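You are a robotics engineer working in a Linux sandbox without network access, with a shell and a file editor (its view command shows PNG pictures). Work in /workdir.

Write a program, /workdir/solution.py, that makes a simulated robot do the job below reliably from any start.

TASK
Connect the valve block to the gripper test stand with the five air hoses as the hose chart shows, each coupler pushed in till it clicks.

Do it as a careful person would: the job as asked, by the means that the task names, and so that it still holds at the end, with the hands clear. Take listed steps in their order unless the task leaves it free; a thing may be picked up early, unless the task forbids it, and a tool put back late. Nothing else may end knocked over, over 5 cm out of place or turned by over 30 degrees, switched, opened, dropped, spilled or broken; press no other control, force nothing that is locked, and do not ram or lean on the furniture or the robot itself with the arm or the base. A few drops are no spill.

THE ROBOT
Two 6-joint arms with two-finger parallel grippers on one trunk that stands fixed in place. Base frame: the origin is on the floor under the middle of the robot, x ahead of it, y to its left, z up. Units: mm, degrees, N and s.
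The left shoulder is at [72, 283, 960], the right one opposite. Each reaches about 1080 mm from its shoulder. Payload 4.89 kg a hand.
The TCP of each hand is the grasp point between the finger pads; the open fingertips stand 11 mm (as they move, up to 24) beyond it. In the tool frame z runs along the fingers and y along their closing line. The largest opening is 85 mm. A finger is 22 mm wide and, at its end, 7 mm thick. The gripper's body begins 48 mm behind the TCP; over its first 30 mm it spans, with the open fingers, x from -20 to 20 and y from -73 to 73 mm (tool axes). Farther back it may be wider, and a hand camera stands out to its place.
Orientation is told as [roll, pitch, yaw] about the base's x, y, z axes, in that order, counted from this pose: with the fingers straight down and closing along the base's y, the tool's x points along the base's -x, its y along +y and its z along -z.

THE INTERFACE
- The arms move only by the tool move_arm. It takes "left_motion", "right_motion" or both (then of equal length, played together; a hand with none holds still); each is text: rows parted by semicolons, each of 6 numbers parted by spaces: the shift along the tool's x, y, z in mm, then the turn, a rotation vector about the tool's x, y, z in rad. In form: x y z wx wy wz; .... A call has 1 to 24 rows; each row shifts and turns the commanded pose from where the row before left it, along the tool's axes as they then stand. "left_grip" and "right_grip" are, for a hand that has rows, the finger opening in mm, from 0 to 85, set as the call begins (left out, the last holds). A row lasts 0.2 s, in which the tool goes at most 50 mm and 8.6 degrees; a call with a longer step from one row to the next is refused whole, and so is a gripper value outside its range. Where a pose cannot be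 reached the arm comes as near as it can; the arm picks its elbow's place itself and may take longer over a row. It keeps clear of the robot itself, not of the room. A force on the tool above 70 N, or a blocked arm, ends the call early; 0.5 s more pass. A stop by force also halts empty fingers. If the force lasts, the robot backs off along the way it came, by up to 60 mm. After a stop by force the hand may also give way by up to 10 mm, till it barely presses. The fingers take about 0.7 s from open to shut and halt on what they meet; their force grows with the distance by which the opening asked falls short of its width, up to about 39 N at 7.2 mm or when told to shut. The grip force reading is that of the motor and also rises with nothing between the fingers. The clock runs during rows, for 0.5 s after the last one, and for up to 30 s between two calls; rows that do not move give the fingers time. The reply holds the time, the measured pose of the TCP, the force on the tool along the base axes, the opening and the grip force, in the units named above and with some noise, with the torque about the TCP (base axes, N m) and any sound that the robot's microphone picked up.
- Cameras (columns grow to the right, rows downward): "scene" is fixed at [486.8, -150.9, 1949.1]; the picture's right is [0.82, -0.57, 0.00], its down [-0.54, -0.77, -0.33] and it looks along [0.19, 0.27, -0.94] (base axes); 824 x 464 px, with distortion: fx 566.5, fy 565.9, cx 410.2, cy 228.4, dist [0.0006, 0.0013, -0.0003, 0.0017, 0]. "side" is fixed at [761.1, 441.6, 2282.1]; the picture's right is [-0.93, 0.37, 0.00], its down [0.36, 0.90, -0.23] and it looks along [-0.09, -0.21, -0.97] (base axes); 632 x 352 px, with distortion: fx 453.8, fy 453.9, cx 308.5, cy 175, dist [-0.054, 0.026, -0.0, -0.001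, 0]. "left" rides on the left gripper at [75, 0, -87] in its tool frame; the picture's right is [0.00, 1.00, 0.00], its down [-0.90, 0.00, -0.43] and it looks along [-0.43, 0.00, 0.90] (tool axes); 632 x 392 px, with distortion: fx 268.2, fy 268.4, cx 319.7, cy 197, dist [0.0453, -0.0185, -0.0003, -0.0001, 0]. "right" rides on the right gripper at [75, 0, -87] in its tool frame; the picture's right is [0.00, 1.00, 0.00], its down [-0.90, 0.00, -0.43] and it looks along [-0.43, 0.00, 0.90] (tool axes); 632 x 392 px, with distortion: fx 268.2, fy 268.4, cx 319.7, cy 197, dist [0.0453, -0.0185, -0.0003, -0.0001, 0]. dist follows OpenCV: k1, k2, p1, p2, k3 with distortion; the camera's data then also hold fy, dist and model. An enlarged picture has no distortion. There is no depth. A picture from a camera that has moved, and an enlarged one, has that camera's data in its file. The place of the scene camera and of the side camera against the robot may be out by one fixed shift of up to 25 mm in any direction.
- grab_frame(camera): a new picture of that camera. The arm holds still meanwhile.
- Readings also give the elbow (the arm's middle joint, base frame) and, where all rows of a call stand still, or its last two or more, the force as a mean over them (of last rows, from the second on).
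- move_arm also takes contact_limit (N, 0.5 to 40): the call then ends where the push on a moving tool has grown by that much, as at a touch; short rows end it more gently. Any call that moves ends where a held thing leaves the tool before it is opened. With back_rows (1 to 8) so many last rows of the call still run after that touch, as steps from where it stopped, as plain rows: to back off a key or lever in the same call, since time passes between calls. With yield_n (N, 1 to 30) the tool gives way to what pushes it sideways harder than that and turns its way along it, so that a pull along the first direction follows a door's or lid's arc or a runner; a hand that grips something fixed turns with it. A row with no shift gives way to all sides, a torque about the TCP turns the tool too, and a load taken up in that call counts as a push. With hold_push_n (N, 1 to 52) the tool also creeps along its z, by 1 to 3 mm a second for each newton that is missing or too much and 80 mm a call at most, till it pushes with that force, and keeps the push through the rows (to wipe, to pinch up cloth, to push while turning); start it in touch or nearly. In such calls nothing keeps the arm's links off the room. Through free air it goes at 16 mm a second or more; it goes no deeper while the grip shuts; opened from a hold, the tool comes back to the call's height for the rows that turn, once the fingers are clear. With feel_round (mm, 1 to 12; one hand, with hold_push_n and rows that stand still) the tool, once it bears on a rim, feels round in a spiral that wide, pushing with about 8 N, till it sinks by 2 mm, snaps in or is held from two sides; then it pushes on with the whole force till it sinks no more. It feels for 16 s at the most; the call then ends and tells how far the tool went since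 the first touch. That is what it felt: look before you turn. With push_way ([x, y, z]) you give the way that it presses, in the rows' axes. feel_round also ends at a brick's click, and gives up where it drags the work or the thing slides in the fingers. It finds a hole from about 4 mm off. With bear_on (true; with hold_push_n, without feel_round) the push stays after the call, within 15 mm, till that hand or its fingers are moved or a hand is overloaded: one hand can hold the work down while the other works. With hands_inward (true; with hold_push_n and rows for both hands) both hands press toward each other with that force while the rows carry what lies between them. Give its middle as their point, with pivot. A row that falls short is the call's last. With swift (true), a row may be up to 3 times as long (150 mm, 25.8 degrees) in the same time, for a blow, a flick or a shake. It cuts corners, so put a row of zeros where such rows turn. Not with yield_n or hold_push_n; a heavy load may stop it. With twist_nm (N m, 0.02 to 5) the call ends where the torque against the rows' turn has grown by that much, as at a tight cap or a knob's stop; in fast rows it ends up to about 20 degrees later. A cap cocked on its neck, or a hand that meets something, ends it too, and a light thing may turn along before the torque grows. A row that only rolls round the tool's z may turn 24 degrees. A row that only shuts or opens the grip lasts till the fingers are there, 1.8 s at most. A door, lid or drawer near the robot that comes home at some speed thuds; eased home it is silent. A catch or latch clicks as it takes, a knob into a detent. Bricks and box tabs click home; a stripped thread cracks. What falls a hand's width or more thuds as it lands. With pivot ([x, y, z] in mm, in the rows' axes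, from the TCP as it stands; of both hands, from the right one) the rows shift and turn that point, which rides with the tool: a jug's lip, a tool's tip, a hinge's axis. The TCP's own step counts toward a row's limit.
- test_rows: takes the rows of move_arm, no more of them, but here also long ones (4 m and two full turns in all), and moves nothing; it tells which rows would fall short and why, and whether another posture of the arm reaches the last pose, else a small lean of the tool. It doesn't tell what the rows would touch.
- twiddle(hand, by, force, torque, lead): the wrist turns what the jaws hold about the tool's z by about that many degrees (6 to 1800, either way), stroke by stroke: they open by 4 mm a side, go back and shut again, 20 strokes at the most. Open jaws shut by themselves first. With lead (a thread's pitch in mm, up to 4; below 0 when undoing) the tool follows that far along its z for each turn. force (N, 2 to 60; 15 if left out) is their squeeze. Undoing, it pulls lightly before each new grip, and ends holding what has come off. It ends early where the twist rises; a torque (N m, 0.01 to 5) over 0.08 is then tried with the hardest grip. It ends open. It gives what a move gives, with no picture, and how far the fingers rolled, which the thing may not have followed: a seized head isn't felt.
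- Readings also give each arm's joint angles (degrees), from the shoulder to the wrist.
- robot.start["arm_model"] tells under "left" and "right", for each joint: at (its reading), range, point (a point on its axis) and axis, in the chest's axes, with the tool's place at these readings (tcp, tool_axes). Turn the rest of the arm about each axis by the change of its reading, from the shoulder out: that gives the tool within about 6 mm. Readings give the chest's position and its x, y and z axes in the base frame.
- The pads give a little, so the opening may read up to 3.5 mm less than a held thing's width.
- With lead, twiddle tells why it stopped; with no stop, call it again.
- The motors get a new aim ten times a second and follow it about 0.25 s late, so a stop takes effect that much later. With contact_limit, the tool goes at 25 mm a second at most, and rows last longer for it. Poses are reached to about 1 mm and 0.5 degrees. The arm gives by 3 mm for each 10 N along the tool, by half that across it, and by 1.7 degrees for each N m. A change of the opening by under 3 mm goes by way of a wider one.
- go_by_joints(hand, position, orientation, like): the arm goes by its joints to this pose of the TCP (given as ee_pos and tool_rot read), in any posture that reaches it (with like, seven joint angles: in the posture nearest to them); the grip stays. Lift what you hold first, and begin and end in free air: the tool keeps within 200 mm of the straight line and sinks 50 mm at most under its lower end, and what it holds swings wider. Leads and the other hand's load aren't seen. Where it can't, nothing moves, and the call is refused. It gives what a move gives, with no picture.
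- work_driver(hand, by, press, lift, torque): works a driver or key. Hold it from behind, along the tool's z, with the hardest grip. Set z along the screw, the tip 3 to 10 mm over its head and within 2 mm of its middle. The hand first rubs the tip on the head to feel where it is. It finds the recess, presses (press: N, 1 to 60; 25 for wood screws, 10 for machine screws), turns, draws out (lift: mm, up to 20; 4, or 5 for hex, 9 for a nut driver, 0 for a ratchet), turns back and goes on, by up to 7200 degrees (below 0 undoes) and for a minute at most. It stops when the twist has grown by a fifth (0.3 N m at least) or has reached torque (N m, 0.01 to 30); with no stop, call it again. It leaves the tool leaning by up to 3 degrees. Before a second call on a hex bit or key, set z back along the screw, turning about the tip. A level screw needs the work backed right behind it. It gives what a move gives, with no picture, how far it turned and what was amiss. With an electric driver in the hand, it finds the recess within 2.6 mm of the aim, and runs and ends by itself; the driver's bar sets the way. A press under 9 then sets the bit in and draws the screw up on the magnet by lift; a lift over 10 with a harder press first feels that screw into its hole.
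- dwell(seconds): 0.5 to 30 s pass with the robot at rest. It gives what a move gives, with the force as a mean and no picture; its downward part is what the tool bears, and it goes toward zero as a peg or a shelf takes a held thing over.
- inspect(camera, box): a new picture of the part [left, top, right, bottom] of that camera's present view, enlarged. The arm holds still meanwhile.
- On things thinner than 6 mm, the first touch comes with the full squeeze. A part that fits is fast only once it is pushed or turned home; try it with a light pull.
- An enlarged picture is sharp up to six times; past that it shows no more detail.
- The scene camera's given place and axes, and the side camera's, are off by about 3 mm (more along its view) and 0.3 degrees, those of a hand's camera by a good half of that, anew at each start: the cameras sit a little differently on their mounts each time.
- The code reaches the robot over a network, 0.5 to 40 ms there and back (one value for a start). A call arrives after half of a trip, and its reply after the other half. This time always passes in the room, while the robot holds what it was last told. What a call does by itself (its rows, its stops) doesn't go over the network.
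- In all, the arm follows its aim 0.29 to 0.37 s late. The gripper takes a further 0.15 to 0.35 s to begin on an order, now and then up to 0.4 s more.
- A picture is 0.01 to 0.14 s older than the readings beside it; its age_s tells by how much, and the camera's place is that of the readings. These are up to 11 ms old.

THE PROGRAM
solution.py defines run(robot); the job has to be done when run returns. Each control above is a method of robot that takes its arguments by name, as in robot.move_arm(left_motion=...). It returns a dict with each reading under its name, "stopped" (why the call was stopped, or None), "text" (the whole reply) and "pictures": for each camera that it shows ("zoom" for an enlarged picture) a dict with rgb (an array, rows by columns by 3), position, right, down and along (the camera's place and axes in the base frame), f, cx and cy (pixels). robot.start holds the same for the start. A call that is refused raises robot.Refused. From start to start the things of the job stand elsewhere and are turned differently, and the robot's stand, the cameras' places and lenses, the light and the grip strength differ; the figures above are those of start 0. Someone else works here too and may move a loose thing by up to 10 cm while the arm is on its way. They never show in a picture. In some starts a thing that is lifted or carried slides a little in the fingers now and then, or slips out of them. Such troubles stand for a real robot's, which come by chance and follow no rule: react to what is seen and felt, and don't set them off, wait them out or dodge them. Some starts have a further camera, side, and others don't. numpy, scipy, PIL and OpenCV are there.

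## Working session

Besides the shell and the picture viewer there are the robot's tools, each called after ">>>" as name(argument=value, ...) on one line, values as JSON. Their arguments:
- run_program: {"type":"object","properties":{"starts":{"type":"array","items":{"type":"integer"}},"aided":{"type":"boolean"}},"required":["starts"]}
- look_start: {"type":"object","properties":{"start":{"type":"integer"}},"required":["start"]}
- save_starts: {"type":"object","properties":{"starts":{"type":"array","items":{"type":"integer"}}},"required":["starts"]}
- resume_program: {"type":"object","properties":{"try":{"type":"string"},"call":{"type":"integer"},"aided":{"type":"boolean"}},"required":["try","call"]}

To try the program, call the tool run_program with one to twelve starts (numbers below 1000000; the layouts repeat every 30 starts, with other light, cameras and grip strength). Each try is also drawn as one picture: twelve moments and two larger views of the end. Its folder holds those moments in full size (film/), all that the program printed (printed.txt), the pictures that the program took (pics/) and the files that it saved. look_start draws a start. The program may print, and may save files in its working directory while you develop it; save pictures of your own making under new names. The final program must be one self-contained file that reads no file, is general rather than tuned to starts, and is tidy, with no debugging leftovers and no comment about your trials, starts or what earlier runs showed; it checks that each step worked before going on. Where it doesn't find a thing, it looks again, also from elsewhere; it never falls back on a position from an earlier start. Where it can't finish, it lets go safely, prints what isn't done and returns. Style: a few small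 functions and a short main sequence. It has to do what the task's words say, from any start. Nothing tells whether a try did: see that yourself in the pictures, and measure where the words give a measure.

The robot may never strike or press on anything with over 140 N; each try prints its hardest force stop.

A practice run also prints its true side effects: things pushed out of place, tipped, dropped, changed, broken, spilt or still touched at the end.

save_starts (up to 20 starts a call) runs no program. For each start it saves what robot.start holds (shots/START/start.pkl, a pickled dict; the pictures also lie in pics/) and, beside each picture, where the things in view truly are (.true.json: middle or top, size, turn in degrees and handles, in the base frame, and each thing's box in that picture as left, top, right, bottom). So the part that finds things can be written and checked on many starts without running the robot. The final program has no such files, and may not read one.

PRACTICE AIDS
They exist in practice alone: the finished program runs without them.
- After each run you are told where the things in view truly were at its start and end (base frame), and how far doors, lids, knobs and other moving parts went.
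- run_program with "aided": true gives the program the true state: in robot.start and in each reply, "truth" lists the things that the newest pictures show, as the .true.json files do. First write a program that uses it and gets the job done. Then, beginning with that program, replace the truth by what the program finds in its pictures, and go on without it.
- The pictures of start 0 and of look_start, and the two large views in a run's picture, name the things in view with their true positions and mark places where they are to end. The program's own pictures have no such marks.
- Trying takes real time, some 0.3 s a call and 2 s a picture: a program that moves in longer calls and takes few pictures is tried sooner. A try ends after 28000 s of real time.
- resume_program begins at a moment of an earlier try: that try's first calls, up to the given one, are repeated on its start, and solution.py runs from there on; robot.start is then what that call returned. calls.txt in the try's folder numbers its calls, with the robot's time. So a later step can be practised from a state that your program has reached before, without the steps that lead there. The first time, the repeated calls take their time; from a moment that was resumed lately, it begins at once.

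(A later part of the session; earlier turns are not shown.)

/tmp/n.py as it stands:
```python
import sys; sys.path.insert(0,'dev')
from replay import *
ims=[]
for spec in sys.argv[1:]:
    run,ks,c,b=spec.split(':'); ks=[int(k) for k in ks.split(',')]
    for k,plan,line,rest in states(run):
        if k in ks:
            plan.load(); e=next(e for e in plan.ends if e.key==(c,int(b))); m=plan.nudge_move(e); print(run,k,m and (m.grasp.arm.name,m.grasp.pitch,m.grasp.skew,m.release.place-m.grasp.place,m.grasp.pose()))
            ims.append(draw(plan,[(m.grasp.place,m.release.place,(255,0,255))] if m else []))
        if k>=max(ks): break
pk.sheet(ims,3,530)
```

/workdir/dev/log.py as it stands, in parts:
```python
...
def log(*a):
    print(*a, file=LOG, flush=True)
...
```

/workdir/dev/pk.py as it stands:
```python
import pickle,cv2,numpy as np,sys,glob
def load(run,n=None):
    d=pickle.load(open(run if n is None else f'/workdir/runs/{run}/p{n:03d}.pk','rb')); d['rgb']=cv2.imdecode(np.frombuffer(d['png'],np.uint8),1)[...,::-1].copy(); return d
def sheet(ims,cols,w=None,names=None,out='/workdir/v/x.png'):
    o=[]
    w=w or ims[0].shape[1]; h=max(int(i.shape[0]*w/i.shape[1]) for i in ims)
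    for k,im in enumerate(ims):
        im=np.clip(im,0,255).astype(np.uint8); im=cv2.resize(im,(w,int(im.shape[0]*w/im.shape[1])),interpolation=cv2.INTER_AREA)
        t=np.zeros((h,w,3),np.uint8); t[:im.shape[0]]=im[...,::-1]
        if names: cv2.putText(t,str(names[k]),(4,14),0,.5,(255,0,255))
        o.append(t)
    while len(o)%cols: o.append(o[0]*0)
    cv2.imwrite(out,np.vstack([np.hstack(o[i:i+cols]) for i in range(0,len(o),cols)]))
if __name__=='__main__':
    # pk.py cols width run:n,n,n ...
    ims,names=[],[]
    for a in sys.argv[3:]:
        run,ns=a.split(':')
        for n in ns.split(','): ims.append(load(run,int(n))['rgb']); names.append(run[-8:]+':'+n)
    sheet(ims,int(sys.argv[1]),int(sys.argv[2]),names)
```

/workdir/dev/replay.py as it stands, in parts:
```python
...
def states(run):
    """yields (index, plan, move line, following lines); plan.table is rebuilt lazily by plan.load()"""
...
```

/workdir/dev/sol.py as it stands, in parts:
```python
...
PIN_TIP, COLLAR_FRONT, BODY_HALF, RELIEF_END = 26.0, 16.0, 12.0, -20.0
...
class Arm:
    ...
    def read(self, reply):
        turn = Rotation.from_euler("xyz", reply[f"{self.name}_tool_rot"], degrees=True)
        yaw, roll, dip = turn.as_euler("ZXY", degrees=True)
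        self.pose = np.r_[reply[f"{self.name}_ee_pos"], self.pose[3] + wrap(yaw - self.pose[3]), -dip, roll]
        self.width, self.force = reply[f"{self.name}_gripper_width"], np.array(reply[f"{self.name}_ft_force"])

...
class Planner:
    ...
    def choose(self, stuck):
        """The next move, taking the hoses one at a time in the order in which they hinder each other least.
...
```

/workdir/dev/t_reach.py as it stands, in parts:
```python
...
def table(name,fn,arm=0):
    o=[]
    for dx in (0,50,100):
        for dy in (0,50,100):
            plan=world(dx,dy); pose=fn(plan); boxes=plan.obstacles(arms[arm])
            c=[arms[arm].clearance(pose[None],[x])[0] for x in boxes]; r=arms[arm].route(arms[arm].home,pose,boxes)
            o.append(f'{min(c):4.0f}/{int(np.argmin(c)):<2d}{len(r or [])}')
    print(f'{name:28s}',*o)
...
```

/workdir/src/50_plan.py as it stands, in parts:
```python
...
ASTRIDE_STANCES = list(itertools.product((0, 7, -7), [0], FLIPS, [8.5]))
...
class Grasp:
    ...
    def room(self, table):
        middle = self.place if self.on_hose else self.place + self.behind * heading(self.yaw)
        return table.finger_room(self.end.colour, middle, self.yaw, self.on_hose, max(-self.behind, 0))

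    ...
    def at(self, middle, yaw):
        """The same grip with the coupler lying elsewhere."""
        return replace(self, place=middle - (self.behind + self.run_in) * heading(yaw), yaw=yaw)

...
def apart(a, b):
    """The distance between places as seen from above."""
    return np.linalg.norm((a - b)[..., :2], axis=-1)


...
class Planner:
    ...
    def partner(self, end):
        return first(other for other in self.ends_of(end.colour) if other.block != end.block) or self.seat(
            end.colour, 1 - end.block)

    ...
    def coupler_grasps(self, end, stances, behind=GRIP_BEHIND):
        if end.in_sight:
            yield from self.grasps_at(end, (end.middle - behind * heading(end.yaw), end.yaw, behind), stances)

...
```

>>> run_program(starts=[439,440,442])

```text
start 439: the program ran to its end; ended at 259 s after 119 calls; force stops 0; side effects: none; picture: runs/035_start439/film.png
truly, at the start (base frame, mm): green air hose middle [673.0, 595.0, 859.0]; green coupler middle [798.0, 550.0, 866.0], turned -126.0 degrees; green coupler middle [756.0, 491.0, 866.0], turned -126.0 degrees; red air hose middle [526.0, 246.0, 863.0]; red coupler middle [615.0, 344.0, 866.0], turned -58.0 degrees; red coupler middle [653.0, 283.0, 866.0], turned -58.0 degrees; black air hose middle [517.0, 106.0, 864.0]; black coupler middle [633.0, 176.0, 866.0], turned -72.0 degrees; black coupler middle [647.0, 109.0, 866.0], turned -74.0 degrees; blue air hose middle [486.0, 30.0, 863.0]; blue coupler middle [612.0, 54.0, 866.0], turned -95.0 degrees; blue coupler middle [615.0, -10.0, 866.0], turned -93.0 degrees; yellow air hose middle [668.0, -129.0, 863.0]; yellow coupler middle [798.0, -159.0, 866.0], turned -119.0 degrees; yellow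 coupler middle [763.0, -222.0, 866.0], turned -119.0 degrees; beige lamp supply middle [640.0, -380.0, 1015.0], turned -90.0 degrees
truly, at the end (base frame, mm): green air hose middle [673.0, 595.0, 859.0]; green coupler middle [798.0, 550.0, 866.0], turned -126.0 degrees; green coupler middle [756.0, 491.0, 866.0], turned -126.0 degrees; red air hose middle [516.0, 261.0, 863.0]; red coupler middle [591.0, 377.0, 866.0], turned -48.0 degrees; red coupler middle [628.0, 322.0, 866.0], turned -48.0 degrees; black air hose middle [507.0, 118.0, 864.0]; black coupler middle [610.0, 213.0, 866.0], turned -65.0 degrees; black coupler middle [626.0, 149.0, 866.0], turned -56.0 degrees; blue air hose middle [476.0, 16.0, 863.0]; blue coupler middle [600.0, 13.0, 866.0], turned -110.0 degrees; blue coupler middle [597.0, -54.0, 866.0], turned -103.0 degrees; yellow air hose middle [668.0, -129.0, 863.0]; yellow coupler middle [798.0, -159.0, 866.0], turned -119.0 degrees; yellow coupler middle [763.0, -222.0, 866.0], turned -119.0 degrees; beige lamp supply middle [640.0, -380.0, 1015.0], turned -90.0 degrees
('black', 0) True asked [-28.  35.] got [-23.  36.] turned 5
('blue', 0) True asked [-19. -41.] got [-12. -41.] turned -13
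('red', 1) True asked [-24.  38.] got [-25.  38.] turned 10
('blue', 1) True asked [-19. -41.] got [-17. -40.] turned -9
('black', 1) True asked [-26.  36.] got [-21.  39.] turned 18
('red', 0) True asked [-26.  36.] got [-22.  30.] turned 7
All five hoses are connected as the chart shows.

start 440: the program ran to its end; ended at 266 s after 117 calls; force stops 0; side effects: none; picture: runs/035_start440/film.png
truly, at the start (base frame, mm): green air hose middle [700.0, 313.0, 864.0]; green coupler middle [791.0, 409.0, 866.0], turned -58.0 degrees; green coupler middle [828.0, 348.0, 866.0], turned -63.0 degrees; red air hose middle [663.0, 226.0, 863.0]; red coupler middle [793.0, 261.0, 866.0], turned -91.0 degrees; red coupler middle [790.0, 192.0, 866.0], turned -87.0 degrees; black air hose middle [594.0, 148.0, 864.0]; black coupler middle [707.0, 220.0, 866.0], turned -75.0 degrees; black coupler middle [727.0, 148.0, 866.0], turned -74.0 degrees; blue air hose middle [640.0, -28.0, 863.0]; blue coupler middle [772.0, -12.0, 866.0], turned -99.0 degrees; blue coupler middle [761.0, -83.0, 866.0], turned -99.0 degrees; yellow air hose middle [606.0, -257.0, 863.0]; yellow coupler middle [724.0, -195.0, 866.0], turned -78.0 degrees; yellow coupler middle [739.0, -266.0, 866.0], turned -78.0 degrees
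truly, at the end (base frame, mm): green air hose middle [699.0, 315.0, 864.0]; green coupler middle [791.0, 409.0, 866.0], turned -58.0 degrees; green coupler middle [828.0, 348.0, 866.0], turned -61.0 degrees; red air hose middle [666.0, 211.0, 863.0]; red coupler middle [789.0, 220.0, 866.0], turned -105.0 degrees; red coupler middle [792.0, 146.0, 866.0], turned -101.0 degrees; black air hose middle [588.0, 144.0, 864.0]; black coupler middle [694.0, 231.0, 866.0], turned -77.0 degrees; black coupler middle [732.0, 97.0, 866.0], turned -92.0 degrees; blue air hose middle [638.0, -54.0, 863.0]; blue coupler middle [767.0, -57.0, 866.0], turned -108.0 degrees; blue coupler middle [752.0, -131.0, 866.0], turned -105.0 degrees; yellow air hose middle [606.0, -257.0, 863.0]; yellow coupler middle [724.0, -195.0, 866.0], turned -78.0 degrees; yellow coupler middle [739.0, -266.0, 866.0], turned -78.0 degrees
('black', 0) True asked [-26.  37.] got [-19.  37.] turned 13
('blue', 0) True asked [ -7. -44.] got [ -5. -45.] turned -7
('red', 1) True asked [  2. -45.] got [  2. -46.] turned -13
('blue', 1) True asked [ -9. -44.] got [ -8. -44.] turned -5
('black', 1) True asked [ -9. -44.] got [  4. -40.] turned -10
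('red', 0) True asked [ -2. -45.] got [ -3. -44.] turned -12
All five hoses are connected as the chart shows.

start 442: the program ran to its end; ended at 275 s after 128 calls; force stops 0; side effects: none; picture: runs/035_start442/film.png
truly, at the start (base frame, mm): green air hose middle [667.0, 349.0, 864.0]; green coupler middle [772.0, 425.0, 866.0], turned -70.0 degrees; green coupler middle [802.0, 360.0, 866.0], turned -69.0 degrees; red air hose middle [613.0, 272.0, 863.0]; red coupler middle [744.0, 254.0, 866.0], turned -109.0 degrees; red coupler middle [718.0, 188.0, 866.0], turned -117.0 degrees; black air hose middle [601.0, 75.0, 863.0]; black coupler middle [733.0, 88.0, 866.0], turned -100.0 degrees; black coupler middle [721.0, 19.0, 866.0], turned -98.0 degrees; blue air hose middle [669.0, -40.0, 863.0]; blue coupler middle [789.0, 18.0, 866.0], turned -76.0 degrees; blue coupler middle [801.0, -52.0, 866.0], turned -80.0 degrees; yellow air hose middle [597.0, -269.0, 863.0]; yellow coupler middle [707.0, -194.0, 866.0], turned -71.0 degrees; yellow coupler middle [730.0, -262.0, 866.0], turned -71.0 degrees
truly, at the end (base frame, mm): green air hose middle [669.0, 344.0, 864.0]; green coupler middle [772.0, 425.0, 866.0], turned -70.0 degrees; green coupler middle [802.0, 360.0, 866.0], turned -69.0 degrees; red air hose middle [606.0, 252.0, 863.0]; red coupler middle [729.0, 212.0, 866.0], turned -121.0 degrees; red coupler middle [695.0, 148.0, 866.0], turned -123.0 degrees; black air hose middle [588.0, 67.0, 863.0]; black coupler middle [719.0, 53.0, 866.0], turned -107.0 degrees; black coupler middle [706.0, 39.0, 866.0], turned -85.0 degrees; blue air hose middle [667.0, -24.0, 863.0]; blue coupler middle [774.0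, 59.0, 866.0], turned -63.0 degrees; blue coupler middle [797.0, -7.0, 866.0], turned -72.0 degrees; yellow air hose middle [597.0, -269.0, 863.0]; yellow coupler middle [707.0, -194.0, 866.0], turned -71.0 degrees; yellow coupler middle [730.0, -262.0, 866.0], turned -71.0 degrees
('black', 0) True asked [-22. -39.] got [-14. -42.] turned -10
('blue', 0) True asked [-25.  37.] got [-16.  41.] turned 13
('red', 1) True asked [-21. -40.] got [-23. -39.] turned -6
('blue', 1) True asked [-8. 44.] got [-3. 45.] turned 7
('black', 1) False asked [-16.  42.] got [-0.  2.] turned 1
('red', 0) True asked [-14. -43.] got [-14. -42.] turned -13
All five hoses are connected as the chart shows.
```

```bash
cd /workdir; grep -hE "^   down|TROUBLE" runs/035_start*/log.txt | cut -c1-60; awk '/^MOVE 0 \(.black., 1/{f=1} f{print} /TROUBLE/{f=0}' runs/035_start442/log.txt | cut -c1-210 | head -12; grep -n "MOST_MOVES" src/*.py; python - <<'E'
import sys; sys.path.insert(0,'dev')
import pk,cv2,numpy as np,re
L=open('runs/035_start442/log.txt').read()
ns=[int(n) for n in re.findall(r'picture (\d+) \w+ None',L)][-2:]
pk.sheet([cv2.resize(pk.load('035_start442',n)['rgb'][50:260,170:470],(600,420),interpolation=cv2.INTER_CUBIC) for n in ns],2,600,ns)
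E
```

```text
   down [ 1.2  0.3 -1.8  0.  -0.1  0. ]
   down [-0.8 -0.1 -1.9  0.   0.  -0.1]
   down [-0.4 -0.3 -1.3  0.1  0.1  0.1]
   down [ 1.4 -0.2 -2.6 -0.2  0.1  0.1]
   down [ 0.4  0.  -1.9  0.2 -0.1 -0.3]
   down [-0.5  0.  -1.  -0.2  0.1  0.3]
   down [-0.4 -0.8 -1.5  0.1 -0.1  0. ]
   down [-0.2 -0.2 -2.1 -0.3  0.1  0.1]
   down [-1.  -1.8 -1.8  0.2  0.   0.1]
   down [-0.4 -2.  -2.   0.4 -0.5  0.1]
   down [-0.2  1.3 -1.6  0.2 -0.1 -0.1]
   down [-0.5 -0.9 -1.8  0.  -0.1  0. ]
   down [-0.9 -0.6 -1.5 -0.1  0.1 -0.1]
   down [-1.3 -0.3 -1.4  0.2  0.1  0.2]
   down [ 0.   0.  -1.6  0.   0.1  0. ]
   down [ 0.2 -0.4 -2.2  0.1 -0.  -0.2]
   down [ 0.6  0.   3.7  0.  -0.2 -0.2]
TROUBLE the fingers met something
   down [ 2.3 -0.2 -2.2 -0.1  0.  -0.1]
MOVE 0 ('black', 1) [702.   36.1 866. ] raised 8
  [98] t=210 l rows=7 {'left_grip': 11.0} [700.0, 37.2, 1012.9] [-0.2, 0.3, 0.9] f [0.58, -0.22, -0.55] w 10.3 0.0
  [99] picture 34 left None
   closer [714.4  52.6 866. ] -17 was [702.   36.1 866. ] 1 room 8.0 was 7.0 gap 77.0
   closer [701.   35.2 866. ] -2 was [702.   36.1 866. ] 1 room 7.0 was 7.0 gap 88.1
  [100] t=212 l rows=7  [699.6, 35.2, 908.5] [-0.2, 0.2, -2.0] f [-0.2, 0.7, 0.5] w 10.3 0.1
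  [101] t=213 l rows=2  [701.7, 35.9, 907.4] [-0.2, 0.2, -2.0] f [0.3, 0.1, -0.3] w 10.3 0.0
  [102] t=216 l rows=16 {'contact_limit': 3} [701.6, 35.2, 896.2] [-0.2, 0.2, -2.0] f [-0.4, 0.3, 0.0] w 10.3 0.0 stopped in row 8 (left hand): the force on the tool changed by as much as was asked; the command
   down [ 0.6  0.   3.7  0.  -0.2 -0.2]
TROUBLE the fingers met something
src/60_work.py:159:MOST_MOVES, LIGHT_GRIP, BETWEEN_FINGERS = 60, 9.5, (255, 195, 385, 300)
src/60_work.py:354:    for _ in range(MOST_MOVES):
```

View /workdir/v/x.png

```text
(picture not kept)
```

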